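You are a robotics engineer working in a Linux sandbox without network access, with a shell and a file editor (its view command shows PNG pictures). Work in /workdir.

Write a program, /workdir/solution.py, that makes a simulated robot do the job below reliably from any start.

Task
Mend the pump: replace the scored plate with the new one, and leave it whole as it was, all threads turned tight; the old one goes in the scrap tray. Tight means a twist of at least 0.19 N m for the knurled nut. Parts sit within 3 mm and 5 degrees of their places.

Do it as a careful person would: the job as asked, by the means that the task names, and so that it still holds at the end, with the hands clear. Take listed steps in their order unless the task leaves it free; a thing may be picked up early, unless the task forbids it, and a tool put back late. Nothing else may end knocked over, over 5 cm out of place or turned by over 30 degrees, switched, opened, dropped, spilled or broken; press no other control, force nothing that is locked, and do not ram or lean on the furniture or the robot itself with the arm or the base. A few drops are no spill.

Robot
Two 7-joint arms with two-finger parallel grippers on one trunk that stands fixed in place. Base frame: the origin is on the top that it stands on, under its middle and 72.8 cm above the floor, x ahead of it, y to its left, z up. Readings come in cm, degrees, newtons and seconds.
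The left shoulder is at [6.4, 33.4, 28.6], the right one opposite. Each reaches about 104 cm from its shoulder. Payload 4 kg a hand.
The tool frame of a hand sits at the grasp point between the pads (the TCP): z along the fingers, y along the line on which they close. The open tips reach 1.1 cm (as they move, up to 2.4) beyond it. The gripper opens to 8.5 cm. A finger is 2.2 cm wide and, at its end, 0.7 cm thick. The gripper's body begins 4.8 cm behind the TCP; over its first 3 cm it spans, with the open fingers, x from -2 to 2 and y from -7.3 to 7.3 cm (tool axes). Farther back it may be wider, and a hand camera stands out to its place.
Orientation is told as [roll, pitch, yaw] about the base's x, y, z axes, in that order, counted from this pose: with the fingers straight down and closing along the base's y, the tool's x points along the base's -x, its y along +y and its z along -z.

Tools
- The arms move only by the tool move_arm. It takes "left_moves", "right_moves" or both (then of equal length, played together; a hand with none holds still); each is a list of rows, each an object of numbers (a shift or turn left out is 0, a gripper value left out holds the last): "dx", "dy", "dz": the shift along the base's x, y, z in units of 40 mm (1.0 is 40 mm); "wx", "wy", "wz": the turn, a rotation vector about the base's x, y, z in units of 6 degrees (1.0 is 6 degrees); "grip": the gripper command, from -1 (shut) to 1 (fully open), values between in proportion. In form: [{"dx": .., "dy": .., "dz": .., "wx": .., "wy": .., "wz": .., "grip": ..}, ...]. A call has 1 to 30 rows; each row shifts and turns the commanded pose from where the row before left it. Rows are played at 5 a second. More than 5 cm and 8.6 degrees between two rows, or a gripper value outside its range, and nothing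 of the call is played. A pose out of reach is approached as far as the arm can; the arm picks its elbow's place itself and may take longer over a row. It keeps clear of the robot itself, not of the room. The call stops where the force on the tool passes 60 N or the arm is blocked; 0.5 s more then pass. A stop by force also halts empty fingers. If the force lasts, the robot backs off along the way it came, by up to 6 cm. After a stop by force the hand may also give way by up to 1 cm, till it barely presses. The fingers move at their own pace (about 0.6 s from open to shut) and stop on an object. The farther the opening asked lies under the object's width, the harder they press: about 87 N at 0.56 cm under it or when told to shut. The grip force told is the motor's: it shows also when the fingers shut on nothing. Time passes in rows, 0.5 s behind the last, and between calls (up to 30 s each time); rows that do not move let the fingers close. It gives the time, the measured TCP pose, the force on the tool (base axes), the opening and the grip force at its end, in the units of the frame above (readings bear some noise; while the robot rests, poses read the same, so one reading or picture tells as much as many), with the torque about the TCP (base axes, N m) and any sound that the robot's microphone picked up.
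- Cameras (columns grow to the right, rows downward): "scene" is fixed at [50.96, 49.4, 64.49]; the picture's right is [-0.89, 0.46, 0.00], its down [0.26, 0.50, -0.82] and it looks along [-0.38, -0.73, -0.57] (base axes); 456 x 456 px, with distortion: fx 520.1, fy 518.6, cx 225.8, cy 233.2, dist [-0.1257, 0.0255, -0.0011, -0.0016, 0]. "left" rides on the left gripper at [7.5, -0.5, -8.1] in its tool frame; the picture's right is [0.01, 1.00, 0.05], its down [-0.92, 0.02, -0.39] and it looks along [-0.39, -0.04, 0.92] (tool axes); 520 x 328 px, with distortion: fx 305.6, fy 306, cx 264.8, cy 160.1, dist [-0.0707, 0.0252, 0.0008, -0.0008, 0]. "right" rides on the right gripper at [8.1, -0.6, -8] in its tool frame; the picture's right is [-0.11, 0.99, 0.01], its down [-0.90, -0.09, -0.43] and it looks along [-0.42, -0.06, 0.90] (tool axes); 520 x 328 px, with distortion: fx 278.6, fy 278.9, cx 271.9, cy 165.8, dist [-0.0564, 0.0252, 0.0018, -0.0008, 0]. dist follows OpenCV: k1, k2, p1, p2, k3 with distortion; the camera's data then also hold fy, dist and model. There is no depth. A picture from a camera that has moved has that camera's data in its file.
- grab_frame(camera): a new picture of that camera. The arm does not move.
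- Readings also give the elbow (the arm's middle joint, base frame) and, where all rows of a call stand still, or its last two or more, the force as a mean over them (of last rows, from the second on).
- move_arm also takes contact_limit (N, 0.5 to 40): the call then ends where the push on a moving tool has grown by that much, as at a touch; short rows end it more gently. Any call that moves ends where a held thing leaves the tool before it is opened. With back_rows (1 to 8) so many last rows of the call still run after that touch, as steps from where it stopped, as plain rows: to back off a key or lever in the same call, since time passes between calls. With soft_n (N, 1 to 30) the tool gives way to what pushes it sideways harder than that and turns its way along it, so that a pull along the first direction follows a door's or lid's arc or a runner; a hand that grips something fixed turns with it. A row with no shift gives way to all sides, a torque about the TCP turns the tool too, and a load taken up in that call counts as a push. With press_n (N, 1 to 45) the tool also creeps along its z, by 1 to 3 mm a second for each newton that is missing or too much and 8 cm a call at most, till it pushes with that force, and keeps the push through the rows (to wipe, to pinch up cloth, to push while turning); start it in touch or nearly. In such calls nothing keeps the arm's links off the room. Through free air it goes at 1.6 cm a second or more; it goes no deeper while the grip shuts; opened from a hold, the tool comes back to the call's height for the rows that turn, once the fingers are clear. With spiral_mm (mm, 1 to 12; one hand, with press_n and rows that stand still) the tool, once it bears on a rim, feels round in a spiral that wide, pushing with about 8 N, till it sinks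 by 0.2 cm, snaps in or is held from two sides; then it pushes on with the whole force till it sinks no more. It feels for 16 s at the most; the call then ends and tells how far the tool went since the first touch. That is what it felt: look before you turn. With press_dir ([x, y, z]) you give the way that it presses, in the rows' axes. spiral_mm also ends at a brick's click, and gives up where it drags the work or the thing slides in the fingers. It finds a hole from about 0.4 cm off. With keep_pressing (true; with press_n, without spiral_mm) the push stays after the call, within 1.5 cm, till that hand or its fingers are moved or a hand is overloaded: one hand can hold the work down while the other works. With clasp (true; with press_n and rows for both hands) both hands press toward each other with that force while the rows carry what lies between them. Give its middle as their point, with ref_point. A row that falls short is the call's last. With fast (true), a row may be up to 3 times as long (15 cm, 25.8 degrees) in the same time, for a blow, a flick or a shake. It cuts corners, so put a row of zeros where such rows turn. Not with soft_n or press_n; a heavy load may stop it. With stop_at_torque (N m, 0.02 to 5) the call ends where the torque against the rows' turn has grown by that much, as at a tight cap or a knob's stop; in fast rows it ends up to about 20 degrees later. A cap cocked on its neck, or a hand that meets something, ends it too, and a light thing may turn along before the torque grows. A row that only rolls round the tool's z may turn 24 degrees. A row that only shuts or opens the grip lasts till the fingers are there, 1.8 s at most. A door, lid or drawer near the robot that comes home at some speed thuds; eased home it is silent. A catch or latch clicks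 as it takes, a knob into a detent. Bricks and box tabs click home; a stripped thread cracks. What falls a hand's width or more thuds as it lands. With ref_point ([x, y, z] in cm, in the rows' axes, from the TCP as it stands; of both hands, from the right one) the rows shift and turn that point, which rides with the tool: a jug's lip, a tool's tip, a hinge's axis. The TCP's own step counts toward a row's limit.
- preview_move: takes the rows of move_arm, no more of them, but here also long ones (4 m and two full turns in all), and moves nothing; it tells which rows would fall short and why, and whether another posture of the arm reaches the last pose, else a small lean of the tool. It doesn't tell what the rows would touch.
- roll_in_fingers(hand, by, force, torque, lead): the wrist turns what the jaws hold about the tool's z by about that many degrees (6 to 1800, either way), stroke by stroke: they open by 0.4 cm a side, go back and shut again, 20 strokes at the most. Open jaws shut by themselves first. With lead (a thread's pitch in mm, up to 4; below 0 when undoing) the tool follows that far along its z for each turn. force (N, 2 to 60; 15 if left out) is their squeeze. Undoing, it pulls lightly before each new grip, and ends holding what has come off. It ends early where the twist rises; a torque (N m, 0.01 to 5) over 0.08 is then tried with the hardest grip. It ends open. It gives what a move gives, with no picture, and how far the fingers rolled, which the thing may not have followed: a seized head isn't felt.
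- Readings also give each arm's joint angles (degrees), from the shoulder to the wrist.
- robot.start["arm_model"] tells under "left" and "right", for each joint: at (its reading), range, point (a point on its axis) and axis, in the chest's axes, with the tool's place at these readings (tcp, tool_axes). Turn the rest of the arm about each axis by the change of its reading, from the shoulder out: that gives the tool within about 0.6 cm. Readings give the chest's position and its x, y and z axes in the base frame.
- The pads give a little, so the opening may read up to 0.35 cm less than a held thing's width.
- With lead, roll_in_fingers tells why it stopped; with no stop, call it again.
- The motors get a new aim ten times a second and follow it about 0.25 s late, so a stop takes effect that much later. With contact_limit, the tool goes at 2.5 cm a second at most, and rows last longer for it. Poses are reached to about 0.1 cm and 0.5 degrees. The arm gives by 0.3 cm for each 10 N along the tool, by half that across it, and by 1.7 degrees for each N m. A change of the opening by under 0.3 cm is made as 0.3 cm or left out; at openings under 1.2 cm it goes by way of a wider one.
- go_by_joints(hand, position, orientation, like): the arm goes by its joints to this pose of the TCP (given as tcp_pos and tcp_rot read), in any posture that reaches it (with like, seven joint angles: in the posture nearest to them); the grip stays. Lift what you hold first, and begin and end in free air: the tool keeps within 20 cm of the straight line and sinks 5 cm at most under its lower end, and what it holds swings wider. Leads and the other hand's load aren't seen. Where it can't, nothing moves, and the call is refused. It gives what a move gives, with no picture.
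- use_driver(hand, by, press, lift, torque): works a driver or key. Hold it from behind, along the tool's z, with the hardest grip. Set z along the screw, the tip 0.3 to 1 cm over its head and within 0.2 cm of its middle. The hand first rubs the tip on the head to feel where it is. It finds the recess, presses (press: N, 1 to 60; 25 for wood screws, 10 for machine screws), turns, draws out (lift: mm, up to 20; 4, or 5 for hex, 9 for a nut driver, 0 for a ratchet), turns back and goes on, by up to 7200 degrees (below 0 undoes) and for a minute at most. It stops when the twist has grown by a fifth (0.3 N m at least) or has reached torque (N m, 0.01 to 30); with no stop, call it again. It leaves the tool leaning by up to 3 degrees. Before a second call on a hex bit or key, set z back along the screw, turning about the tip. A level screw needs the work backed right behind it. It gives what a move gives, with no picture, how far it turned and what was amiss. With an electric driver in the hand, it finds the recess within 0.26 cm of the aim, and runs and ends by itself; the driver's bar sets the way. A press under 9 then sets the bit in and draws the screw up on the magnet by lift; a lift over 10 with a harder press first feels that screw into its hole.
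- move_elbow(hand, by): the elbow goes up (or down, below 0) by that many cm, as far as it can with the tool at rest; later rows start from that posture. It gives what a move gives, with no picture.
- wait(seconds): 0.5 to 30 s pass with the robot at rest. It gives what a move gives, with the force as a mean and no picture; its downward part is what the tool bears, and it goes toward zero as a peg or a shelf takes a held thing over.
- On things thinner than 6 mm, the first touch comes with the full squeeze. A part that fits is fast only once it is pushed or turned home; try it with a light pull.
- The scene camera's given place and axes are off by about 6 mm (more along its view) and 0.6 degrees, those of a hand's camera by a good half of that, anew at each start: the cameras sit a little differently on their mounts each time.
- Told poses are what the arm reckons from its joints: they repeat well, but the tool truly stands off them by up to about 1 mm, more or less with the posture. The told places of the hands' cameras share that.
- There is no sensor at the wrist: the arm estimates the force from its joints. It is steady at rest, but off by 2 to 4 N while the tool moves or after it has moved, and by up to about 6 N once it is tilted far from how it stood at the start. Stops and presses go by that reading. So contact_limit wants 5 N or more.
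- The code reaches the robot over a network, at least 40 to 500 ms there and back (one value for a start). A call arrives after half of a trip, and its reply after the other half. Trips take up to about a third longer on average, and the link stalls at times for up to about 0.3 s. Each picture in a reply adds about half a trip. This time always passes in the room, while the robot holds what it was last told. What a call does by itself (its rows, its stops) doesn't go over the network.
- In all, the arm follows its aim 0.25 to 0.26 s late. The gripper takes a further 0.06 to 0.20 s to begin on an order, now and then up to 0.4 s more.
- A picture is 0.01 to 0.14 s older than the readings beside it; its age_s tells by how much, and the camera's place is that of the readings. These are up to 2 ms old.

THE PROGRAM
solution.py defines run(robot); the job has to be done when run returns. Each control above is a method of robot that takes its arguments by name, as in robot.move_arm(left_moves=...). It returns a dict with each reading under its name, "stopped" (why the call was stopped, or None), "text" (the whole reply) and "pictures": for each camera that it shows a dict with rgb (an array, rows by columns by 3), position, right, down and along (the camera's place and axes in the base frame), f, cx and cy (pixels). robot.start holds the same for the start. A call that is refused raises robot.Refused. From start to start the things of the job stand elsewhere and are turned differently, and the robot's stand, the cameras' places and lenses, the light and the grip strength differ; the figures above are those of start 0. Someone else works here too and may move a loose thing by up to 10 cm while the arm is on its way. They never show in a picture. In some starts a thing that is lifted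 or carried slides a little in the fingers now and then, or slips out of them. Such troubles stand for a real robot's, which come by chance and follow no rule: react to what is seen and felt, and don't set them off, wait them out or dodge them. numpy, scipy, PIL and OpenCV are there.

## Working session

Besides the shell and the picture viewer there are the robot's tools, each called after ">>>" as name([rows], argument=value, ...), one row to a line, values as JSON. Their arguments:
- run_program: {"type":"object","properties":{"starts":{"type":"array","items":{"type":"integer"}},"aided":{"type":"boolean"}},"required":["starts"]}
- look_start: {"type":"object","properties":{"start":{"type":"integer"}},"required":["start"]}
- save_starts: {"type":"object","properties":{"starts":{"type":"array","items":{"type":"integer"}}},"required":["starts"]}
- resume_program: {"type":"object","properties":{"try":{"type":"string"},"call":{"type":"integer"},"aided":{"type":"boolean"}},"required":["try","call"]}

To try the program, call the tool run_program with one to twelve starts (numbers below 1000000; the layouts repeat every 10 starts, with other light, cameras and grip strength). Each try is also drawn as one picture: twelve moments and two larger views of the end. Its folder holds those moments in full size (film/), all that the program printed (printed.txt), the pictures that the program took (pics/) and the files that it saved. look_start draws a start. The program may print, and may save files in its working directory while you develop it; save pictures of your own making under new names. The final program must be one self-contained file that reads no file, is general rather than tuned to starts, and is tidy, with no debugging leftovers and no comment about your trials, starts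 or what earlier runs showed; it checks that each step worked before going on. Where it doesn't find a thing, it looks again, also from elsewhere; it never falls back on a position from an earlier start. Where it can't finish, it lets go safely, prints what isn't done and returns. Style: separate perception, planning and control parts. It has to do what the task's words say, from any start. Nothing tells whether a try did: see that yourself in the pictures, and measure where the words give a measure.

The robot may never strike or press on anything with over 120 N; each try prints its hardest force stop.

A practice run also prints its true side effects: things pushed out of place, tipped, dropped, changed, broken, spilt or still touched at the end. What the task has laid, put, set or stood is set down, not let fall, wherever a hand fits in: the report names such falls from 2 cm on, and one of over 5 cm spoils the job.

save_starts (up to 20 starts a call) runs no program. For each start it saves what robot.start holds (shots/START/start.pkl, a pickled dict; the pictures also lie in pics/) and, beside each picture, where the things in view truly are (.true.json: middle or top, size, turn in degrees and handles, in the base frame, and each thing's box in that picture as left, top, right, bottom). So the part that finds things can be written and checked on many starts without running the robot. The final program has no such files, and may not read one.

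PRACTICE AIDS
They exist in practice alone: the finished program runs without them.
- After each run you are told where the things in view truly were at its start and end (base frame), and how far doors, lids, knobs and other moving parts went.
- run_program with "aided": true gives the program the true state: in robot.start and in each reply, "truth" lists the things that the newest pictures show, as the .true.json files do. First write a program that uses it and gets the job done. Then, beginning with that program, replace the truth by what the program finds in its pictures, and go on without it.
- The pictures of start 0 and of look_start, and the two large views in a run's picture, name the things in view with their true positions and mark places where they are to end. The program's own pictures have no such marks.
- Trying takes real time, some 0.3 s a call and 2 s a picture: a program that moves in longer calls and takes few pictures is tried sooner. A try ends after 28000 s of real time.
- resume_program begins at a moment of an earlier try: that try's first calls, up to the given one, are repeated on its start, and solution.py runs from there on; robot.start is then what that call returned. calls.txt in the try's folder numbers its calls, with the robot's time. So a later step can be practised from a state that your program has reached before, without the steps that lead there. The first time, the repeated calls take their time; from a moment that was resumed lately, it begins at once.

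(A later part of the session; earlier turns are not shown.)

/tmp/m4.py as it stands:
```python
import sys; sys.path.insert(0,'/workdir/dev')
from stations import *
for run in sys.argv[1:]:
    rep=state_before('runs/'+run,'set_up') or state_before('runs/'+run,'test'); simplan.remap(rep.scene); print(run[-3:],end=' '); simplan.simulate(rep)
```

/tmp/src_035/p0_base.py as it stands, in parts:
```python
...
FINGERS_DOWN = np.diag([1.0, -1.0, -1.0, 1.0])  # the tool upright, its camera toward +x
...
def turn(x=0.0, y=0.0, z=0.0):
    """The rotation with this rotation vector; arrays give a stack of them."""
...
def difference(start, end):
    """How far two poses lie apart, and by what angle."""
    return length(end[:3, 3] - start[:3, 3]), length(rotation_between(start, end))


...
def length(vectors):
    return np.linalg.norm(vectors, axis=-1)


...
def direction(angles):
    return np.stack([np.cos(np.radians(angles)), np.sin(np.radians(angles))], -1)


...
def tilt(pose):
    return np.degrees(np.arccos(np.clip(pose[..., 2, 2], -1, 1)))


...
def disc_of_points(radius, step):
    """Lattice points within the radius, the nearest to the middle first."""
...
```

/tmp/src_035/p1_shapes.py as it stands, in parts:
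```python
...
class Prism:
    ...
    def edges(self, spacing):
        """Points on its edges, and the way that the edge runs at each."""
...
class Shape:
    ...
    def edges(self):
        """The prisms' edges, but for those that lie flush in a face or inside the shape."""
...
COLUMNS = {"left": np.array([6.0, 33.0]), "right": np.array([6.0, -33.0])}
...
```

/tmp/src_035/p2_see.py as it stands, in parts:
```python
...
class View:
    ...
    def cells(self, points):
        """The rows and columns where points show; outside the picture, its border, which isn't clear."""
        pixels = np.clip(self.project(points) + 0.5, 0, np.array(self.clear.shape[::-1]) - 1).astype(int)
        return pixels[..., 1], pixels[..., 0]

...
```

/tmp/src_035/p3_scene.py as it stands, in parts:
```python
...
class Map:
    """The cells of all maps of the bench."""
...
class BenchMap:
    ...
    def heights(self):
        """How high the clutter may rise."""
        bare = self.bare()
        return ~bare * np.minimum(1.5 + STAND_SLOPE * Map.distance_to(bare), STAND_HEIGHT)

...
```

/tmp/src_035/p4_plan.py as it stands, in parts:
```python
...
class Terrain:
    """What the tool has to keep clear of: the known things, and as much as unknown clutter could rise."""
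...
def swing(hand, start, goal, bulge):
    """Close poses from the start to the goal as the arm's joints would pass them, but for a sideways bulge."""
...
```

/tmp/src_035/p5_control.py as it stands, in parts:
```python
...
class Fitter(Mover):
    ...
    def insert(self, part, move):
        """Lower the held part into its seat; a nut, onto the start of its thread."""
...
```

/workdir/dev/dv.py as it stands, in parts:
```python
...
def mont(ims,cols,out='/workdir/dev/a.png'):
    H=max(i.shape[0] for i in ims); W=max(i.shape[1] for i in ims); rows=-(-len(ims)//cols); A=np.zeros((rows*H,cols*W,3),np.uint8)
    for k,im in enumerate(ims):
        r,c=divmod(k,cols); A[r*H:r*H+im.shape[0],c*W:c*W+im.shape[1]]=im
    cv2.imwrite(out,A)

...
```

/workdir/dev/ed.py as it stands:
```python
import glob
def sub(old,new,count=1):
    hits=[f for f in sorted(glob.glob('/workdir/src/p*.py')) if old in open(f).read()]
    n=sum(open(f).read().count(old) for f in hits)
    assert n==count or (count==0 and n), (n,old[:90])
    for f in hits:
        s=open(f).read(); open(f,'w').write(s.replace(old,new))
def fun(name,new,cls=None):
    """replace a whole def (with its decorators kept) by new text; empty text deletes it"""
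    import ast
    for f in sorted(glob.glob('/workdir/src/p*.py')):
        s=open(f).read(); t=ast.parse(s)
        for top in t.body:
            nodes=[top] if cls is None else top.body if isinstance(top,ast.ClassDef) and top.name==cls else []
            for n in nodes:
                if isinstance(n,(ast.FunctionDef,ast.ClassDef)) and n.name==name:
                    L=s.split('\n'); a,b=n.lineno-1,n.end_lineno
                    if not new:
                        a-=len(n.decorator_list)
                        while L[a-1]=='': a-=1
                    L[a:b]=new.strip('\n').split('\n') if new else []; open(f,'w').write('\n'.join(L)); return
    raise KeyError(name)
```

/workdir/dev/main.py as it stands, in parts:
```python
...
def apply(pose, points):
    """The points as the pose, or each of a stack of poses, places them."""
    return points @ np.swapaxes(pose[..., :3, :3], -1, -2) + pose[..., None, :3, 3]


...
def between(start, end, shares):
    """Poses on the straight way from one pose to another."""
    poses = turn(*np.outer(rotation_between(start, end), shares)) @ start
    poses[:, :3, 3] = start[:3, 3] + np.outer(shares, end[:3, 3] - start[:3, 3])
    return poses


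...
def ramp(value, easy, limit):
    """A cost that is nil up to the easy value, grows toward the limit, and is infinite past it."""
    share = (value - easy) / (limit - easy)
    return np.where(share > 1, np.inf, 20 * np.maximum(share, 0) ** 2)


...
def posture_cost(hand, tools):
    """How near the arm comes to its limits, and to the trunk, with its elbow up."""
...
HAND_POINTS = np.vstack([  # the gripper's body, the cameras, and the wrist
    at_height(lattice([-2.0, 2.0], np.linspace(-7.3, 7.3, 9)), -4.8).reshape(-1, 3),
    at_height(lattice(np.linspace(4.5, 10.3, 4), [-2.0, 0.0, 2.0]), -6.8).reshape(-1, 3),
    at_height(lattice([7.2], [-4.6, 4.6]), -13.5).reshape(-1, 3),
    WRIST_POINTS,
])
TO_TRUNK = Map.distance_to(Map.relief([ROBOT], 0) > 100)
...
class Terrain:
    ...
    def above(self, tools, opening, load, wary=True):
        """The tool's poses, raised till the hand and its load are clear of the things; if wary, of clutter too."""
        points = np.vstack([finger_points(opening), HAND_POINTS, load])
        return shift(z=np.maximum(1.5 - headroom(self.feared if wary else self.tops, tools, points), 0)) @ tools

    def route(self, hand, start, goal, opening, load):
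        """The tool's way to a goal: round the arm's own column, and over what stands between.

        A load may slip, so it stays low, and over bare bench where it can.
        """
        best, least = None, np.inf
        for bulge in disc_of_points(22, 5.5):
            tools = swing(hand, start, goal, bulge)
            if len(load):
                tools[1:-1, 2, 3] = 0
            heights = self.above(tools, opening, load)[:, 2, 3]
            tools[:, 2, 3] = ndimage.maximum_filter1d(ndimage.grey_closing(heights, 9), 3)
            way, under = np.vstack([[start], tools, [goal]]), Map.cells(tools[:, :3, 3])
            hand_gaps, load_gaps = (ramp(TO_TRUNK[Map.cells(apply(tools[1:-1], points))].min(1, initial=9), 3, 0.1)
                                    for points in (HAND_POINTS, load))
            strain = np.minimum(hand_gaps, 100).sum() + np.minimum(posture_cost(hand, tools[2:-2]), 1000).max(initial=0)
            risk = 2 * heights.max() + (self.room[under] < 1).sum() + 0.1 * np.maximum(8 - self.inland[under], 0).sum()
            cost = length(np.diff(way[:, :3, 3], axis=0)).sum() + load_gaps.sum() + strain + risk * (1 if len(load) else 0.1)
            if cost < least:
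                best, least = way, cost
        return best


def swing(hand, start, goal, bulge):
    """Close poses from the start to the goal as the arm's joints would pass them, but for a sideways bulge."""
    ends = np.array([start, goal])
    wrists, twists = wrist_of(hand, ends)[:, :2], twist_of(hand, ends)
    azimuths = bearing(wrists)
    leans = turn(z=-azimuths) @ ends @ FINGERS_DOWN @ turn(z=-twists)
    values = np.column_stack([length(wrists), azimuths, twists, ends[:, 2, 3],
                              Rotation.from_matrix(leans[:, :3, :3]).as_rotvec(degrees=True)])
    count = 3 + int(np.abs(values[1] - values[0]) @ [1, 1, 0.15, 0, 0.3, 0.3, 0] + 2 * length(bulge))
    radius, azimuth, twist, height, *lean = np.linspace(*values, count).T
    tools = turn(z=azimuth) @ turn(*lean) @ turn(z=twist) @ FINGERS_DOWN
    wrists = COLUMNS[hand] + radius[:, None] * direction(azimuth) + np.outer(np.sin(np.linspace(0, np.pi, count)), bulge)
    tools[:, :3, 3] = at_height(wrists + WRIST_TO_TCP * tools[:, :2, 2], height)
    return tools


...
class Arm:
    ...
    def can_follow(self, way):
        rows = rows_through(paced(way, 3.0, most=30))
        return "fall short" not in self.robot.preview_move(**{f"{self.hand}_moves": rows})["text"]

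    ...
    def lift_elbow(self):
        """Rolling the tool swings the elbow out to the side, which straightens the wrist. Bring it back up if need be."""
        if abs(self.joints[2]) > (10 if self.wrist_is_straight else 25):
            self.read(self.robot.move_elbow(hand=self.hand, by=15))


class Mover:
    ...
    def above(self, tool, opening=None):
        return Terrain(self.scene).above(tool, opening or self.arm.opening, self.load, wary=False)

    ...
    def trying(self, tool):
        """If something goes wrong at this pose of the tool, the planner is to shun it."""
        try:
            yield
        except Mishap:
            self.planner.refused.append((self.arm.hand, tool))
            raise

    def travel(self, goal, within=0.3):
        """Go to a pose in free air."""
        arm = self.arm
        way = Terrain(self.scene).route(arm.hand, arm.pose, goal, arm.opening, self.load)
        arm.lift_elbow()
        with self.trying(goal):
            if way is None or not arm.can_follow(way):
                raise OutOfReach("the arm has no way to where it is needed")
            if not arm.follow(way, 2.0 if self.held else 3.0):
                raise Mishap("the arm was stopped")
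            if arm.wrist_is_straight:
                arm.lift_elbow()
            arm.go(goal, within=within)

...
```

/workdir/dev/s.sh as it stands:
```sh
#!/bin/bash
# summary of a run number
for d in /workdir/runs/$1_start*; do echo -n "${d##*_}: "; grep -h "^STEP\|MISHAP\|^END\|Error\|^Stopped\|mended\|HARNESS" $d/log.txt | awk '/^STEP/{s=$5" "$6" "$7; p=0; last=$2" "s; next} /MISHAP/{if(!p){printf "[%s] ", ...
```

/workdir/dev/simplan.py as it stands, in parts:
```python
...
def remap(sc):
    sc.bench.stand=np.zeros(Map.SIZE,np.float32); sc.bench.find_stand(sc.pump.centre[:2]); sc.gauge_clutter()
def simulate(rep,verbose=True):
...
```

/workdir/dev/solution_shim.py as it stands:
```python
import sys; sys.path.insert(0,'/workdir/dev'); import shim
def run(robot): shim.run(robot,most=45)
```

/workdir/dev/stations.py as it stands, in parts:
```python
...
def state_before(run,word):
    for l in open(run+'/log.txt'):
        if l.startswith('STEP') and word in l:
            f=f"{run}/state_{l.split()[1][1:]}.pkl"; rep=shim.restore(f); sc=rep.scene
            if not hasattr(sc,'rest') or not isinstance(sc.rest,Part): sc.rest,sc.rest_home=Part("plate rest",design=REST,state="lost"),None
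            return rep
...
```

```bash
cd /workdir && sed -n 170,594p src/p3_scene.py
```

```text
    @property
    def is_nut(self):
        return self.design.prisms is NUT

    @property
    def width(self):
        return self.design.width * self.scale

    @property
    def wriggle(self):
        """By how many degrees it is wriggled for each cm that it is moved to and fro."""
        return 50 if self.is_round else 6

    @property
    def seat(self):
        return frame(self.design.seat[:3, :3], self.design.seat[:3, 3] * self.scale) @ turn(z=self.spin)

    def resize(self, scale):
        self.scale, self.shape = scale, Shape([prism.scaled(scale) for prism in self.design.prisms])

    def width_in(self, grasps):
        """Its size between the fingers: across it, or from face to face."""
        return np.where(np.abs(grasps[..., 2, 1]) > 0.7, self.shape.height, self.width)

    def twins(self, pose):
        """The poses in which it looks the same as in this one, which comes first."""
        return pose @ turn(z=np.arange(0, 360, self.design.period))

    def twin_near(self, pose, other):
        return min(self.twins(pose), key=lambda twin: difference(twin, other)[1])


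# How far a pose may be off in a fit: along x, y and z, and about them.
FLAT = (0.5, 0.5, 0.02, 0, 0, 5)
ON_BENCH = (0.5, 0.5, 0, 0, 0, 5)
FIXED = (0.01, 0.01, 0, 0, 0, 0)
STEADY = (0.3, 0.3, 0.05, 1, 1, 4)
FREE = (0.7, 0.7, 0.7, 10, 10, 10)
# The support from which a match is worth a closer look, is believed where it was expected, is believed
# anywhere, and needs no rival tried.
HINTED, SEEN, SURE, BEYOND_DOUBT = 0.2, 0.33, 0.48, 0.6


def distinct(matches, gap):
    """The matches worth a closer look, but for those that lie within the gap of an earlier one."""
    kept = []
    for match in matches:
        if match.support > HINTED and all(difference(match.pose, other.pose)[0] > gap for other in kept):
            kept.append(match)
    return kept


class Scene:
    """What is known of the things on the bench."""

    def __init__(self):
        self.level, self.scale = 0.0, 1.0
        self.bench = BenchMap()
        self.pump, self.tray = Thing("pump"), Thing("scrap tray")
        self.rest, self.rest_home = Part("plate rest", design=REST, state="lost"), None
        self.parts = {name: Part(name, design=design) for name, design in DESIGNS.items()}
        self.parts["new plate"].state = "lost"
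        self.assemblies = {}
        self.resize(1.0)

    def resize(self, factor):
        self.scale *= factor
        self.assemblies.clear()
        self.pump.shape = Shape([prism.scaled(self.scale) for prism in PUMP_BASE])
        for part in self.parts.values():
            part.resize(self.scale)

    def parts_that_are(self, *states):
        return [part for part in self.parts.values() if part.state in states]

    def things(self, without=()):
        """All that stands in a known place."""
        things = [self.pump, self.tray, *self.parts_that_are("seated", "loose")]
        return [thing for thing in things if thing.pose is not None and thing not in without]

    def around(self, pose, without):
        """The things that may hide something at this pose."""
        near = [thing for thing in self.things() if length(thing.centre - pose[:3, 3]) < thing.shape.radius + 9]
        return [thing for thing in near + self.parts_that_are("held") if thing not in without]

    @property
    def whole_pump(self):
        return [self.pump, *self.parts_that_are("seated")]

    @property
    def over_pump(self):
        """The parts that may hide the pump, but don't sit in it."""
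        return [part for part in self.parts_that_are("loose", "held") if length((part.centre - self.pump.centre)[:2]) < 7
                or part.state == "held"]

    @property
    def assembly(self):
        """The pump with what sits in it, as one shape."""
        seated = tuple(self.parts_that_are("seated"))
        if seated not in self.assemblies:
            prisms = [prism.placed(part.seat) for part in seated for prism in part.shape.prisms]
            self.assemblies[seated] = Shape(self.pump.shape.prisms + prisms)
        return self.assemblies[seated]

    def map_bench(self, views, things):
        """Map the bench anew, with these things known to stand on it."""
        things, self.bench = [ROBOT, *things], BenchMap()
        anchors = np.vstack([*COLUMNS.values(), *[thing.centre[:2] for thing in things]])
        self.bench.find_borders([view for view in views if view.eye[2] > 45], self.level, anchors)
        for view in views:
            self.bench.add(view, self.level, things)
        self.bench.declare(things, 1.0, True)
        self.bench.find_stand((ROBOT if self.pump.pose is None else self.pump).centre[:2])
        self.gauge_clutter()

    def gauge_clutter(self):
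        """Reckon how high the clutter may be. What lies round the new plate is its rest."""
        heights, plate = self.bench.heights(), self.parts["new plate"]
        if plate.pose is not None:
            heights = np.where(length(Map.PLACES - plate.centre[:2]) < 16, np.minimum(heights, REST_HEIGHT), heights)
        self.clutter = np.maximum(heights, self.bench.stand).astype(np.float32)

    def note_obstacle(self, part, pose):
        """Something unknown kept the part from coming down at this pose."""
        self.bench.declare([replace(part, pose=pose)], 0, False)

    def note_spin(self, part):
        """Keep how a round part is turned in its seat, so that it goes back the same."""
        if part.is_round and part.state == "seated":
            part.spin = heading(inverse(self.pump.pose @ part.design.seat) @ part.pose)
            self.assemblies.clear()

    def drop(self, part, pose):
        """Take a part to have fallen straight down from this pose."""
        seat = self.seat_of(part)
        level = Map.relief(self.things([part]), self.level)[Map.cells(pose[:3, 3])]
        if length((pose - seat)[:2, 3]) < 0.3:
            level = seat[2, 3] + THREAD_LENGTH * part.is_nut
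        part.pose, part.state, part.fell = shift(z=level - pose[2, 3]) @ pose, "lost", True

    def on_bench(self, pose):
        return shift(*pose[:2, 3], self.level) @ turn(z=heading(pose))

    def stand_pump(self, pose):
        """Take the pump to stand here, with its parts in their seats."""
        self.pump.pose = pose
        for part in self.parts_that_are("seated"):
            part.pose = pose @ part.seat

    def forget_pump(self):
        for thing in self.whole_pump:
            thing.pose = None

    def move_pump(self, pose):
        motion = pose @ inverse(self.pump.pose)
        for thing in self.whole_pump:
            thing.pose = motion @ thing.pose

    def seat_of(self, part):
        """Where the part belongs. The idler's teeth have to follow the drive gear's."""
        seat, drive = self.pump.pose @ part.seat, self.parts["drive gear"]
        if part.name == "idler gear" and drive.state == "seated":
            drive_seat = self.seat_of(drive)
            return seat @ turn(z=heading(inverse(drive.twin_near(drive.pose, drive_seat)) @ drive_seat))
        return seat

    def rise_of(self, part):
        return part.pose[2, 3] - self.seat_of(part)[2, 3]

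    def is_in_seat(self, part):
        """Whether the part is home; a nut may still be high on its stud."""
        offset = part.pose[:2, 3] - self.seat_of(part)[:2, 3]
        allowed = THREAD_LENGTH + 0.25 if part.is_nut else 0.25
        return length(offset) < 0.3 and abs(self.rise_of(part)) < allowed and tilt(part.pose) < 5

    def is_at(self, part, place):
        if place == "seat" or part.state != "loose":
            return place == "seat" and part.state == "seated"
        if place == "home":
            return np.all(np.array(difference(part.pose, self.rest_home)) < (3.5, 20))
        if place == "bench":
            apart = length(apply(self.pump.pose, self.pump.shape.hull) - apply(part.pose, part.shape.hull)[:, None])
            return tilt(part.pose) < 8 and part.pose[2, 3] < self.level + 0.5 and apart.min() > 1
        corners = apply(inverse(self.tray.pose) @ part.pose, part.shape.corners)
        return np.all(np.abs(corners) < self.tray.shape.corners.max(0))

    def sightings(self, shape, views, level, yaws):
        """Poses where several distant views seem to show a shape, the likeliest first."""
        places = at_height(Map.PLACES[::3, ::3], level)
        seen = np.array([view.sees(places + UP) for view in views])
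        votes = (seen & np.array([view.colours[shape.colour][view.cells(places + UP)] >= 1 for view in views])).sum(0)
        places = places[distance_to((votes >= 2) & (votes > 0.3 * seen.sum(0))) < 3.5]
        matches = []
        for view in views:
            matches += [fit(shape, pose, [view], (1, 1, 0.05, 3, 3, 5), reach=7)
                        for pose in search(shape, [view], places, turn(z=yaws), 3 * Map.STEP, 2)]
            view.forget()

        def backing(match):
            return sum(other.support ** 3 for other in matches if difference(match.pose, other.pose)[0] < 4)

        return [match.pose for match in distinct(sorted(matches, key=lambda match: -backing(match) * match.support), 6)]

    def match_pump(self, view, radius, yaws, spread):
        """The best match of the whole pump near its known pose."""
        places = at_height(self.pump.pose[:2, 3] + disc_of_points(radius, 0.7), self.level)
        starts = search(self.assembly, [view], places, turn(z=heading(self.pump.pose) + np.array(yaws)), 0.7, 2)
        return best_of(improved(Match(start, 0), self.assembly, [view], spread, self.over_pump) for start in starts)

    def pump_sightings(self, views):
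        """The pump's pose as each of the views shows it. While it is whole, they also tell which way round it is."""
        found = [(view, self.match_pump(view, 3, (-4, 0, 4), FREE)) for view in views]
        found = [(view, match.pose) for view, match in found if match.support > SURE]
        ways = (0, 180) if self.parts["coupling"].state == "seated" else (0,)
        matches = max(([fit(self.assembly, pose @ turn(z=way), [view], FREE) for view, pose in found] for way in ways),
                      key=lambda group: sum(match.support for match in group))
        return [(view, match.pose) for (view, _), match in zip(found, matches)]

    def spot_pump(self, view):
        """Update the pump's pose. The parts have play, so the last word is the base's own edges'."""
        match = fit(self.assembly, self.on_bench(self.pump.pose), [view], FLAT, self.over_pump)
        if match.support < SURE:
            match = improved(match, self.assembly, [view], (0.8, 0.8, 0.02, 0, 0, 8), self.over_pump)
        if match.support < SURE:
            match = best_of([match, self.match_pump(view, 11, np.arange(-60, 61, 6), FLAT)])
        if match.support < SEEN:
            return False
        self.move_pump(match.pose)
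        around = self.around(match.pose, [self.pump])
        self.move_pump(fit(self.pump.shape, match.pose, [view], (0.05, 0.05, 0.01, 0, 0, 0.3), around, 3).pose)
        return True

    def shows_pump(self, view):
        """Whether what little may show of the pump past a held plate is where it is expected."""
        match = fit(self.assembly, self.pump.pose, [view], FLAT, self.over_pump)
        return match.support > HINTED and np.all(np.array(difference(match.pose, self.pump.pose)) < (0.15, 1))

    def pump_stands_flat(self, view):
        match = fit(self.assembly, self.pump.pose, [view], FREE, self.over_pump)
        return match.support > SEEN and np.all(np.array(difference(match.pose, self.pump.pose)) < (0.3, 1.5))

    def match_in_seat(self, part, view):
        """The best match of the part upright on its studs or its pin, at about its known height."""
        seat = self.seat_of(part)
        around = self.around(seat, [part])
        spins = [0] if part.is_nut or not part.is_round else np.arange(0, part.design.period, 9)
        rises = [0, -0.15, 0.15] if part.is_nut else [0]
        starts = [shift(*seat[:2, 3], part.pose[2, 3] + rise) @ turn(z=heading(part.twin_near(seat, part.pose)) + spin)
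                  for spin in spins for rise in rises]
        spread = (0.02, 0.02, 0.3, 0, 0, 0) if part.is_nut else (0.1, 0.1, 0.03, 0, 0, 5)
        return best_of(fit(part.shape, start, [view], spread, around, 4) for start in starts)

    def ground_for(self, part):
        """The map of the heights that the part could lie at. A small one fits under overhangs."""
        relief = Map.relief(self.things([part, *self.parts_that_are("loose")]), self.level)
        return ndimage.grey_erosion(relief, 3) if part.is_round else relief

    def at_rest(self, part, eye):
        """The part resting on level ground, where it would look much the same to the eye."""
        tilts = np.array([0, 180, *(part.design.tipped or [90])])
        righting = turn(*unit(np.cross(UP, part.pose[:3, 2] + [1e-6, 0, 0])) * min(tilts - tilt(part.pose), key=abs))
        resting = replace(part, pose=standing(part.shape, righting @ part.pose[None])[0])
        level, ray = self.ground_for(part)[Map.cells(part.centre)], part.centre - eye
        place = eye + ray * (level + resting.centre[2] - eye[2]) / ray[2]
        return replace(part, pose=shift(*place[:2], level) @ resting.pose)

    def can_lie(self, part, around):
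        """Whether the part would rest on something here. The leaflet's drawings and the old plate's scores don't count."""
        corners, cell = apply(part.pose, part.shape.corners), Map.cells(part.centre)
        under = Map.relief(around, self.level)[Map.cells(np.vstack([apply(part.pose, part.shape.hull), part.centre]))]
        highest = max(under.max() + 0.8, self.level + 4 * (self.clutter[cell] > 0 or not part.is_round))
        core = apply(part.pose, part.shape.core)
        sunk = np.any([thing.shape.contains(apply(inverse(thing.pose), core)) for thing in [*around, ROBOT]], 0)
        on_scores = any(thing.name == "scored plate" and length(thing.centre - part.centre) < 3.2 for thing in around)
        return (self.level - (0.3 if part.is_round else 0.7) < corners[:, 2].min() < highest and sunk.mean() < 0.2
                and self.bench.stand[cell] < 10 and not (part.is_nut and on_scores))

    def match_loose(self, part, start, views):
        """The match of the part from this pose on, if it can lie there; on level ground if that fits."""
        around = self.around(start, [part])
        free = improved(fit(part.shape, start, views, FREE, around), part.shape, views, FREE, around)
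        resting = self.at_rest(replace(part, pose=free.pose), np.mean([view.eye for view in views], 0))
        spins = turn(z=np.arange(0, part.design.period, 20 if part.is_round else 180))
        level = best_of(fit(part.shape, resting.pose @ spin, views, FLAT, around, pivot=shift(*resting.centre))
                        for spin in spins)
        matches = [level, free] if level.support > (0.85 if part.is_round else 0.925) * free.support else [free, level]
        return next((match for match in matches if self.can_lie(replace(part, pose=match.pose), around)), best_of([]))

    def locate(self, part, views, near, radius):
        """The best matches of the part in some views, within the radius of a point.

        The smaller the radius, the more of the ways in which it may lie are tried in full.
        """
        blinded = [view.without(self.things([part])) for view in views]
        ground, matches = self.ground_for(part), []
        for attitudes, step in likely_attitudes(part):
            step, count, per_place = (step, 9, 3) if radius > 3 else (0.6 * step, 16, 16)
            places = self.bench.places_near(near, radius, step)
            starts = search(part.shape, blinded, at_height(places, ground[Map.cells(places)]),
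                            standing(part.shape, attitudes), step, count, ground, per_place)
            if not matches and length((near - self.seat_of(part)[:3, 3])[:2]) < 1.5:  # it may be stuck on its pins
                starts += list(shift(z=np.arange(4)) @ self.seat_of(part))
            for start in starts:
                match = self.match_loose(part, start, views)
                own = fit(part.shape, match.pose, blinded, FIXED, self.around(start, [part]))
                matches.append(Match(match.pose, np.sqrt(match.support * own.support)))
            if best_of(matches).support > BEYOND_DOUBT:
                break
        return distinct(sorted(matches, key=lambda match: -match.support), 4)

    def place(self, part, pose):
        part.pose = pose if part.pose is None else part.twin_near(pose, part.pose)
        part.state = "seated" if self.is_in_seat(part) else "loose"

    def spot(self, part, view):
        """Update the part's pose and state from a close view. Tells whether it was seen about where it was."""
        if length((part.pose - self.seat_of(part))[:2, 3]) < 1 and tilt(part.pose) < 10:
            match = self.match_in_seat(part, view)
        else:
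            around = self.around(part.pose, [part])
            if len(view.edges_of(part.shape, part.pose, around)) < 36:  # it is all but hidden from here
                return True
            match = fit(part.shape, part.pose, [view], STEADY, around, pivot=shift(*part.centre))
        needed = HINTED if part.state == "seated" else SEEN
        if match.support < (HINTED if part.state == "seated" else BEYOND_DOUBT):
            rival = self.match_loose(part, part.pose, [view])
            if rival.support > max(match.support + 0.08, SEEN):
                match = rival
        if match.support > needed:
            self.place(part, match.pose)
        return match.support > needed

    def spot_neighbours(self, part, views):
        """Update the poses of the loose parts that a fallen one may have struck."""
        for other in self.parts_that_are("loose"):
            if other is not part and length(other.centre - part.centre) < 16:
                unmoved = fit(other.shape, other.pose, views, STEADY, self.around(other.pose, [other]))
                if unmoved.support < SEEN:
                    moved = best_of(self.locate(other, views, other.centre, 8))
                    if moved.support > SURE:
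                        self.place(other, moved.pose)

    def spot_rest(self, views, near, radius):
        """Tell whether the new plate's rest stands within the radius of a point, and note its pose and size.

        Parts may cover it, but a fair share of it has to show in its colour.
        """
        rest, around, best = self.rest, self.things(), SURE
        views = [view.without(around) for view in views]
        for view in views:
            view.clear = view.sight_past(around, 3)
        places = at_height(self.bench.places_near(near, radius, 0.5), self.level)
        for size in REST_SIZES:
            shape = Shape([prism.scaled(size) for prism in REST.prisms])
            face = at_height(disc_of_points(shape.radius, 0.5), shape.solids[0].high - 0.1)
            face = face[shape.contains(face)]
            for start in search(shape, views, places, turn(z=np.arange(0, 180, 5)), 0.5, 4):
                match = improved(fit(shape, start, views, ON_BENCH, around), shape, views, ON_BENCH, around)
                points = apply(match.pose, face)
                shown = np.concatenate([view.colours[shape.colour][view.cells(points[view.sees(points)])] for view in views])
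                support = match.support * min(1, 1.3 * shown.sum() / (len(shown) + 25))
                if support > best:
                    best = support
                    rest.resize(size)
                    self.place(rest, match.pose)
        if best == SURE and rest.state == "loose" and length(rest.centre - near) < radius:
            rest.state = "lost"
        return best > SURE

    def spot_held(self, part, view, tool):
        """Update the pose of a part in the fingers, where it may have slid or swung. Tells whether it was seen.

        One picture tells depth badly, so the less a part is likely to have moved in a way, the better that has to fit.
        """
        pads = tool @ shift(z=fingertip(part.width_in(inverse(part.pose) @ tool)) - part.design.pinch)
        spin = 0 if part.is_nut else 5 if part.is_round else 1

        def or_slid(match, asides, sinks, swings, sideways):
            slid = best_of(fit(part.shape, shift(z=-sink) @ pads @ shift(aside) @ turn(y=swing) @ inverse(pads) @ part.pose,
                               [view], (sideways, 0.1, 0.5, 2, 8, spin), reach=8, pivot=pads)
                           for aside, sink, swing in itertools.product(asides, sinks, swings))
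            return slid if slid.support > match.support + 0.04 else match

        match = fit(part.shape, part.pose, [view], (0.1, 0.1, 0.03, 0.2, 0.3, spin), pivot=pads)
        match = or_slid(match, [0], (0, 0.25, 0.5, 0.8), (0, -8, 8), 0.1 if part.is_round else 0.5)
        if match.support < SURE:
            match = or_slid(match, (0, -0.4, 0.4), (0, 0.4), (0, -8, 8), 0.5)
        if match.support > HINTED:
            part.pose = match.pose
        return match.support > HINTED

    def spot_tray(self, views):
        """Find the tray as the rectangle over which the views show red, both at its foot and at its rim."""
        levels = np.array([at_height(Map.PLACES, self.level + height) for height in (0, TRAY_HEIGHT)])
        seen = np.array([view.sees(levels).all(0) for view in views])
        red = (seen & np.array([ndimage.binary_fill_holes(view.colours["red"])[view.cells(levels)].all(0)
                                for view in views])).sum(0)
        mask = ndimage.binary_opening(ndimage.binary_closing(red > 0.5 * seen.sum(0), np.ones((5, 5))), np.ones((3, 3)))
        found = []
        for outline in cv2.findContours(mask.astype(np.uint8), cv2.RETR_EXTERNAL, cv2.CHAIN_APPROX_SIMPLE)[0]:
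            outline = Map.PLACES[outline[:, 0, 1], outline[:, 0, 0]].astype(np.float32)
            centre, sides, yaw = cv2.minAreaRect(outline)
            if 16 < max(sides) < 32 and 8 < min(sides) < 20 and cv2.contourArea(outline) > 0.6 * np.prod(sides):
                found.append((shift(*centre, self.level) @ turn(z=yaw + 90 * np.argmax(sides)), sorted(sides)[::-1]))
        if found:
            self.tray.pose, sides = min(found, key=lambda item: difference(item[0], self.pump.pose)[0])
            self.tray.shape = tray_shape(*sides)
        return bool(found)


def likely_attitudes(part):
    """The ways in which a part can lie, the likelier first, each with the spacing of the places to try."""
    if part.is_round:
        spins = turn(z=np.arange(0, part.design.period, 15 if part.design.period < 100 else 30))
        tips = [turn(z=yaw) @ turn(y=tip) for yaw in range(0, 360, 15) for tip in part.design.tipped]
        return [(np.vstack([spins, turn(x=180) @ spins, *[tip @ spins[::2] for tip in tips]]), 0.4)]
    leans = [turn(y=pitch) @ turn(x=roll) for pitch in range(-40, 41, 20) for roll in (0, 25, 50, 70, 90)]
    return [(turn(z=np.arange(0, 180, 6)), 0.7), (np.vstack([turn(z=np.arange(0, 360, 10)) @ lean for lean in leans]), 1.0)]


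def standing(shape, attitudes):
    x, y, _ = apply(attitudes, shape.middle[None])[:, 0].T
    return shift(-x, -y, -apply(attitudes, shape.corners)[..., 2].min(1)) @ attitudes
```

```bash
cd /workdir && cat dev/simplan.py | head -80; bash dev/s.sh 035 | cut -c1-220 | head -70
```

```text
import sys; sys.path.insert(0,'/workdir/dev')
from dv import *
def states(run): return sorted(glob.glob(run+'/state_*.pkl'),key=lambda f:int(f.split('_')[-1][:-4]))
def mapimg(sc,ways=(),label=''):
    t=Terrain(sc); im=np.zeros(Map.SIZE+(3,),np.uint8); im[sc.bench.inside]=(90,60,60); im[sc.bench.free]=(170,170,170)
    c=t.clutter>sc.level; im[c]=np.clip(im[c]*0.6+(t.clutter[c]-sc.level)[:,None]*[0,0,5],0,255)
    k=t.known>sc.level+0.05; im[k]=np.clip([0,90,0]+(t.known[k]-sc.level)[:,None]*[0,18,10],0,255)
    for w,h in ways: cv2.polylines(im,[np.stack(Map.cells(w[:,:3,3])[::-1],-1).astype(np.int32)],False,(255,0,0) if h=='left' else (255,0,255),1)
    im=np.ascontiguousarray(im[10:310,60:520][::-1,::-1]); cv2.putText(im,label,(3,16),0,0.6,(0,255,255),1); return im
def remap(sc):
    sc.bench.stand=np.zeros(Map.SIZE,np.float32); sc.bench.find_stand(sc.pump.centre[:2]); sc.gauge_clutter()
def simulate(rep,verbose=True):
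    sc,pl=rep.scene,rep.planner; pl.reserved={}; pl.refused=[]; t0=time.time()
    st=pl.station(); out=[f"station {st.cost:.0f} {st.hand} d={np.round(difference(st.goal,sc.pump.pose),1) if st.hand else ''}"]
    if st.hand: sc.stand_pump(st.goal)
    hand=st.hand or 'left'; ways=[]; tool=None; img=None; ok=True
    rep.reserve_room(hand)
    for n,place in [(n,'bench') for n in STRIP_ORDER]+[('scored plate','tray')]+[(n,'seat') for n in ['new plate',*STRIP_ORDER[::-1]]]:
        p=sc.parts[n]; o=n.split()[0][:4]+':'
        if place=='seat': pl.reserved.clear()
        for k in range(3):
            m=pl.move(p,place,hand)
            if not np.isfinite(m.cost): o+='INF'; ok=False; break
            a=Terrain(sc).above(shift(z=3.5)@p.pose@m.grasp,p.width+2,NO_LOAD,False)
            if tool is not None and m.hand==hand and Terrain(sc).route(hand,tool,a,p.width+2,NO_LOAD) is None: o+='NOWAY0'; ok=False
            hand=m.hand; p.state='held'; load=apply(inverse(m.grasp),p.shape.hull); a=Terrain(sc).above(p.pose@m.grasp,p.width,load,False); l0=tilt(a@FINGERS_DOWN); p.pose=a@inverse(m.grasp)
            m2=pl.move(p,place,hand,m.grasp)
            if not np.isfinite(m2.cost): o+='INF2'; ok=False; break
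            T_=Terrain(sc); b=T_.above(m2.goal@m.grasp,p.width,load,False); w=T_.route(hand,a,b,p.width,load)
            if w is None: o+='NOWAY'; ok=False
            elif place!='seat' or n=='new plate': ways.append((w,hand))
            l1=tilt(b@FINGERS_DOWN); o+=f"{hand[0]}{m.cost:.0f}"+(f"({l0:.0f},{l1:.0f})" if max(l0,l1)>1 else '')+(f"^{w[:,2,3].max():.0f}" if w is not None and w[:,2,3].max()>17 else '')
            p.pose=m2.goal; p.state='seated' if m2.place=='seat' else 'loose'; tool=Terrain(sc).above(shift(z=3.5)@m2.goal@m.grasp,p.width+2,NO_LOAD,False)
            if m2.place==place: break
            o+='>'
        pl.reserved.pop(p,None); out.append(o)
        if n=='new plate': img=mapimg(sc,ways)
    if verbose: print(' '.join(out),f'{time.time()-t0:.0f}s')
    return ok,img
if __name__=='__main__':
    ims=[]
    for s in sys.argv[2:]:
        rep=shim.restore(states(f'runs/{sys.argv[1]}_start{s}')[2]); remap(rep.scene); print(s,end=' ')
        ok,im=simulate(rep); cv2.putText(im,s,(3,16),0,0.6,(0,255,255),1); ims.append(im)
    mont(ims,4 if len(ims)>6 else 3)
start333: [fit drive gear]  #620 the drive gear has moved; The pump is mended. last #1184 withdraw   | END t=2106 real=4457
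start413: [take_off first nut]  #273 a part slipped out of the fingers;[take_off idler gear]  #524 a part slipped out of the fingers; #553 the idler gear isn't where it was;[take_off gear case]  #614 a part slipped out o
start420: [fit new plate]  #575 the new plate doesn't go into its seat; #596 the new plate doesn't come free; #618 the new plate doesn't come free;[fit seal plate]  #727 a part slipped out of the fingers; The pump is men
start421: [fit coupling ]  #1103 the coupling isn't where it was; The pump is mended. last #1182 withdraw   | END t=1886 real=4814
start422:  The pump is mended. last #1219 withdraw   | END t=2336 real=5242
start424:  The pump is mended. last #1159 withdraw   | END t=1819 real=4397
start425: [take_off coupling ]  #92 something is in the way of the coupling;[take_off second nut]  #397 a part slipped out of the fingers;[fit gear case]  #638 a part slipped out of the fingers;[fit seal plate]  #746 a p
start426: [scrap scored plate]  #478 a part slipped out of the fingers;[fit new plate]  #557 the new plate has moved; #614 a part slipped out of the fingers; The pump is mended. last #1282 withdraw   | END t=2038 real=44
start427: [fit seal plate]  #631 a part slipped out of the fingers; The pump is mended. last #1218 withdraw   | END t=1968 real=4712
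start428:  The pump is mended. last #1121 withdraw   | END t=1900 real=4461
start429: [fit new plate]  #532 the new plate doesn't go into its seat;[fit first nut]  #1343 the first nut doesn't get tight; #1509 the first nut doesn't get tight; The pump is mended. last #1686 withdraw   | END t=2960
start438:  The pump is mended. last #1265 withdraw   | END t=1961 real=4991
```

```bash
cd /workdir && diff -r src /tmp/src_035 && echo same; cat > /tmp/r1.py <<'EOF'
import sys; sys.path.insert(0,'/workdir/dev')
from stations import *
ims=[]
for run in sys.argv[1:]:
    rep=state_before('runs/'+run,'set_up'); simplan.remap(rep.scene); print(run[-3:],end=' ')
    orig=Terrain.route; stats=[]
    def route(self,hand,start,goal,opening,load):
        w=orig(self,hand,start,goal,opening,load)
        if w is not None and len(load):
            inl=self.inland[Map.cells(w[:,:3,3])]; d=np.r_[0,length(np.diff(w[:,:3,3],axis=0))]
            stats.append((inl.min(),d.sum(),d[inl<6].sum(),w[:,2,3].max(),tilt(w@FINGERS_DOWN).max()))
        return w
    Terrain.route=route
    ok,im=simplan.simulate(rep,False); Terrain.route=orig
    s=np.array(stats); print(ok,'min inland',np.sort(s[:,0])[:6].round(1),'len',s[:,1].sum().round(),'near brink',s[:,2].sum().round(),'height',s[:,3].max().round(),'tilt',s[:,4].max().round(),flush=True)
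    cv2.putText(im,run[-3:],(3,16),0,0.6,(0,255,255),1); ims.append(im)
mont(ims,3)
EOF
time python /tmp/r1.py 035_start{420,421,422,333,424,425,426,427,428,429}
```

```text
same
420 True min inland [4.8 6.8 6.8 6.8 6.8 9.3] len 526.0 near brink 12.0 height 15.0 tilt 20.0
421 True min inland [5.2 5.2 6.4 6.4 7.6 7.6] len 445.0 near brink 2.0 height 14.0 tilt 25.0
422 True min inland [10.1 10.1 19.9 19.9 21.  21. ] len 582.0 near brink 0.0 height 14.0 tilt 40.0
333 True min inland [10.6 10.6 15.7 15.7 16.6 19.6] len 600.0 near brink 0.0 height 33.0 tilt 20.0
424 True min inland [3.6 5.9 5.9 6.4 6.9 7.4] len 549.0 near brink 17.0 height 15.0 tilt 25.0
425 True min inland [0.8 0.8 1.6 1.6 6.8 6.8] len 671.0 near brink 143.0 height 15.0 tilt 15.0
426 True min inland [13.2 13.2 18.8 18.8 18.8 18.8] len 624.0 near brink 0.0 height 15.0 tilt 38.0
427 True min inland [4.8 6.4 6.4 7.2 7.2 7.6] len 481.0 near brink 15.0 height 15.0 tilt 15.0
428 True min inland [4.4 4.4 5.6 5.6 7.6 7.6] len 489.0 near brink 18.0 height 15.0 tilt 25.0
429 True min inland [10.  10.  12.8 12.8 20.4 20.4] len 626.0 near brink 0.0 height 21.0 tilt 20.0
real	1m31.600s
user	1m31.218s
sys	0m0.412s
```

View /workdir/dev/a.png

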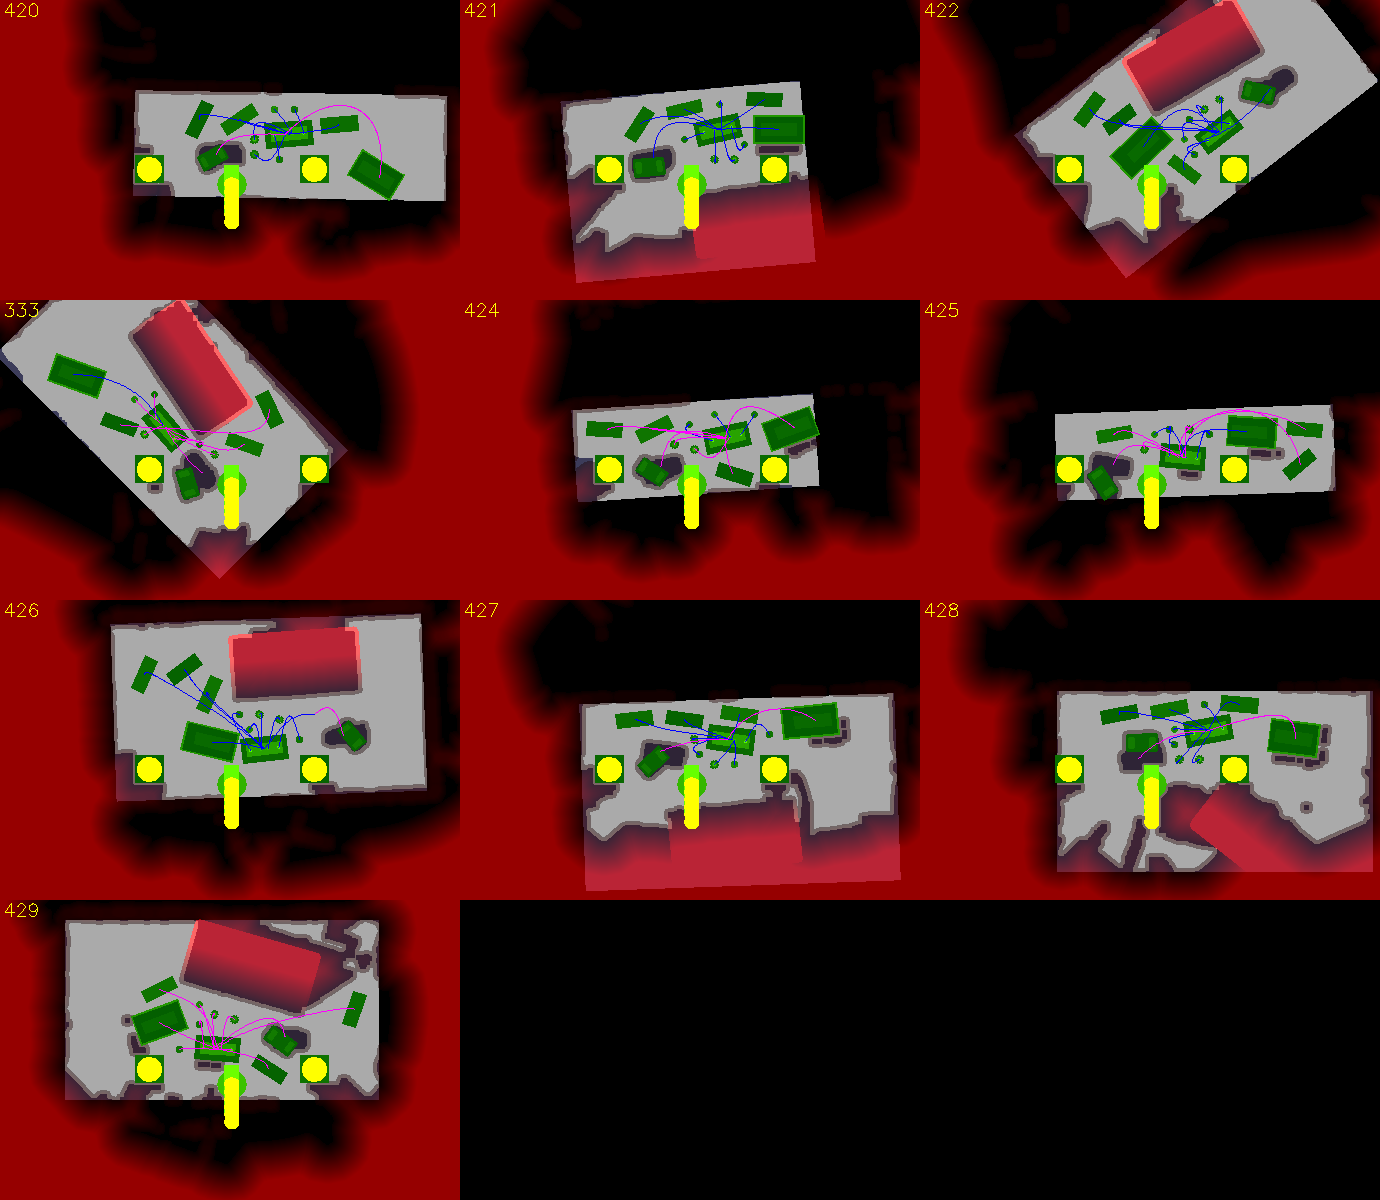

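```bash
cd /workdir && cat > /tmp/e1.py <<'EOF'
import sys; sys.path.insert(0,'/workdir/dev')
from ed import *
sub('''        A load may slip, so it stays low, and over bare bench where it can.
        """
        best, least = None, np.inf
        for bulge in disc_of_points(22, 5.5):
            tools = swing(hand, start, goal, bulge)
''','''        A load may slip, so it stays low, and where it can over bare bench and away from the edges.
        """
        best, least = None, np.inf
        tucks = (0, 10, 20) if len(load) and difference(start, goal)[0] > 20 else (0,)
        for tuck, bulge in itertools.product(tucks, disc_of_points(22, 5.5)):
            tools = swing(hand, start, goal, bulge, tuck)
''')
sub('''            risk = 2 * heights.max() + (self.room[under] < 1).sum() + 0.1 * np.maximum(8 - self.inland[under], 0).sum()
''','''            brink = np.clip(10 - self.inland[under], 0, 12)
            risk = 2 * heights.max() + (self.room[under] < 1).sum() + 0.04 * brink @ brink
''')
sub('''def swing(hand, start, goal, bulge):
    """Close poses from the start to the goal as the arm's joints would pass them, but for a sideways bulge."""
''','''def swing(hand, start, goal, bulge, tuck):
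    """Close poses from the start to the goal as the arm's joints would pass them.

    Midway, the wrist is off that path by the bulge, and the fingers lean toward the arm's column by the tuck.
    """
''')
sub('''    radius, azimuth, twist, height, *lean = np.linspace(*values, count).T
    tools = turn(z=azimuth) @ turn(*lean) @ turn(z=twist) @ FINGERS_DOWN
    wrists = COLUMNS[hand] + radius[:, None] * direction(azimuth) + np.outer(np.sin(np.linspace(0, np.pi, count)), bulge)
''','''    midway = np.sin(np.linspace(0, np.pi, count))
    radius, azimuth, twist, height, *lean = np.linspace(*values, count).T
    tools = turn(z=azimuth) @ turn(y=tuck * midway) @ turn(*lean) @ turn(z=twist) @ FINGERS_DOWN
    wrists = COLUMNS[hand] + radius[:, None] * direction(azimuth) + np.outer(midway, bulge)
''')
EOF
python /tmp/e1.py && time python /tmp/r1.py 035_start{420,421,422,333,424,425,426,427,428,429}
```

```text
420 True min inland [ 6.8  6.8  6.8  6.8  9.2 11.2] len 505.0 near brink 0.0 height 15.0 tilt 39.0
421 True min inland [6.4 6.4 6.8 6.8 7.6 7.6] len 441.0 near brink 0.0 height 14.0 tilt 25.0
422 True min inland [10.1 10.1 19.9 19.9 21.  21. ] len 607.0 near brink 0.0 height 14.0 tilt 40.0
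333 True min inland [10.6 10.6 15.7 15.7 16.6 19.6] len 595.0 near brink 0.0 height 29.0 tilt 25.0
424 True min inland [5.9 5.9 6.4 6.9 7.4 7.4] len 530.0 near brink 0.0 height 15.0 tilt 27.0
425 True min inland [5.2 5.2 6.  6.  6.8 6.8] len 646.0 near brink 33.0 height 15.0 tilt 20.0
426 True min inland [13.2 13.2 18.8 18.8 18.8 18.8] len 620.0 near brink 0.0 height 15.0 tilt 38.0
427 True min inland [6.4 6.4 7.2 7.2 7.6 7.6] len 477.0 near brink 0.0 height 15.0 tilt 34.0
428 True min inland [5.6 5.6 5.6 5.6 7.6 7.6] len 488.0 near brink 3.0 height 15.0 tilt 31.0
429 True min inland [10.  10.  12.8 12.8 20.4 20.4] len 616.0 near brink 0.0 height 18.0 tilt 20.0
real	1m49.081s
user	1m48.744s
sys	0m0.432s
```

```bash
cd /workdir && cat > /tmp/e2.py <<'EOF'
import sys; sys.path.insert(0,'/workdir/dev')
from ed import *
fun('route','''
    def route(self, hand, start, goal, opening, load, bulge, tuck):
        """The cost and the poses of a way to a goal: round the arm's own column, and over what stands between.

        A load may slip, so it stays low, and should stay over bare bench and away from the edges.
        """
        tools = swing(hand, start, goal, bulge, tuck)
        if len(load):
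            tools[1:-1, 2, 3] = 0
        heights = self.above(tools, opening, load)[:, 2, 3]
        tools[:, 2, 3] = ndimage.maximum_filter1d(ndimage.grey_closing(heights, 9), 3)
        way, under = np.vstack([[start], tools, [goal]]), Map.cells(tools[:, :3, 3])
        hand_gaps, load_gaps = (ramp(TO_TRUNK[Map.cells(apply(tools[1:-1], points))].min(1, initial=9), 3, 0.1)
                                for points in (HAND_POINTS, load))
        strain = np.minimum(hand_gaps, 100).sum() + np.minimum(posture_cost(hand, tools[2:-2]), 1000).max(initial=0)
        brink = np.clip(10 - self.inland[under], 0, 12)
        risk = (2 * heights.max() + (self.room[under] < 1).sum() + 0.04 * brink @ brink + tuck) * (1 if len(load) else 0.1)
        return length(np.diff(way[:, :3, 3], axis=0)).sum() + load_gaps.sum() + strain + risk, way

    def routes(self, hand, start, goal, opening, load):
        """The tool's ways to a goal, the best first. On a long way, a load may be tucked in toward the column."""
        tucks = (0, 10, 20) if len(load) and difference(start, goal)[0] > 20 else (0,)
        options = [min((self.route(hand, start, goal, opening, load, bulge, tuck) for bulge in disc_of_points(22, 5.5)),
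                       key=lambda option: option[0]) for tuck in tucks]
        return [way for cost, way in sorted(options, key=lambda option: option[0]) if np.isfinite(cost)]
''','Terrain')
sub('''        way = Terrain(self.scene).route(arm.hand, arm.pose, goal, arm.opening, self.load)
        arm.lift_elbow()
        with self.trying(goal):
            if way is None or not arm.can_follow(way):
''','''        arm.lift_elbow()
        ways = Terrain(self.scene).routes(arm.hand, arm.pose, goal, arm.opening, self.load)
        with self.trying(goal):
            way = next(filter(arm.can_follow, ways), None)
            if way is None:
''')
EOF
python /tmp/e2.py && grep -n "\.route(" dev/*.py /tmp/m4.py | grep -v main.py | cut -c1-160; grep -n "route" dev/solution_shim.py dev/shim.py 2>/dev/null
```

```text
dev/fuzz.py:28:        T_=Terrain(sc); b=T_.above(m2.goal@m.grasp,w_,load,False); w=T_.route(hand,a,b,w_,load)
dev/leaf.py:10:        a=shift(41.9,8.9,8.5)@turn(z=37.6)@FINGERS_DOWN; b=shift(19.4,-26.8,9)@turn(z=-52.5)@FINGERS_DOWN; r=Terrain(sc).route('left',a,b,3.9,NO_
dev/simplan.py:25:            if tool is not None and m.hand==hand and Terrain(sc).route(hand,tool,a,p.width+2,NO_LOAD) is None: o+='NOWAY0'; ok=False
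dev/simplan.py:29:            T_=Terrain(sc); b=T_.above(m2.goal@m.grasp,p.width,load,False); w=T_.route(hand,a,b,p.width,load)
```

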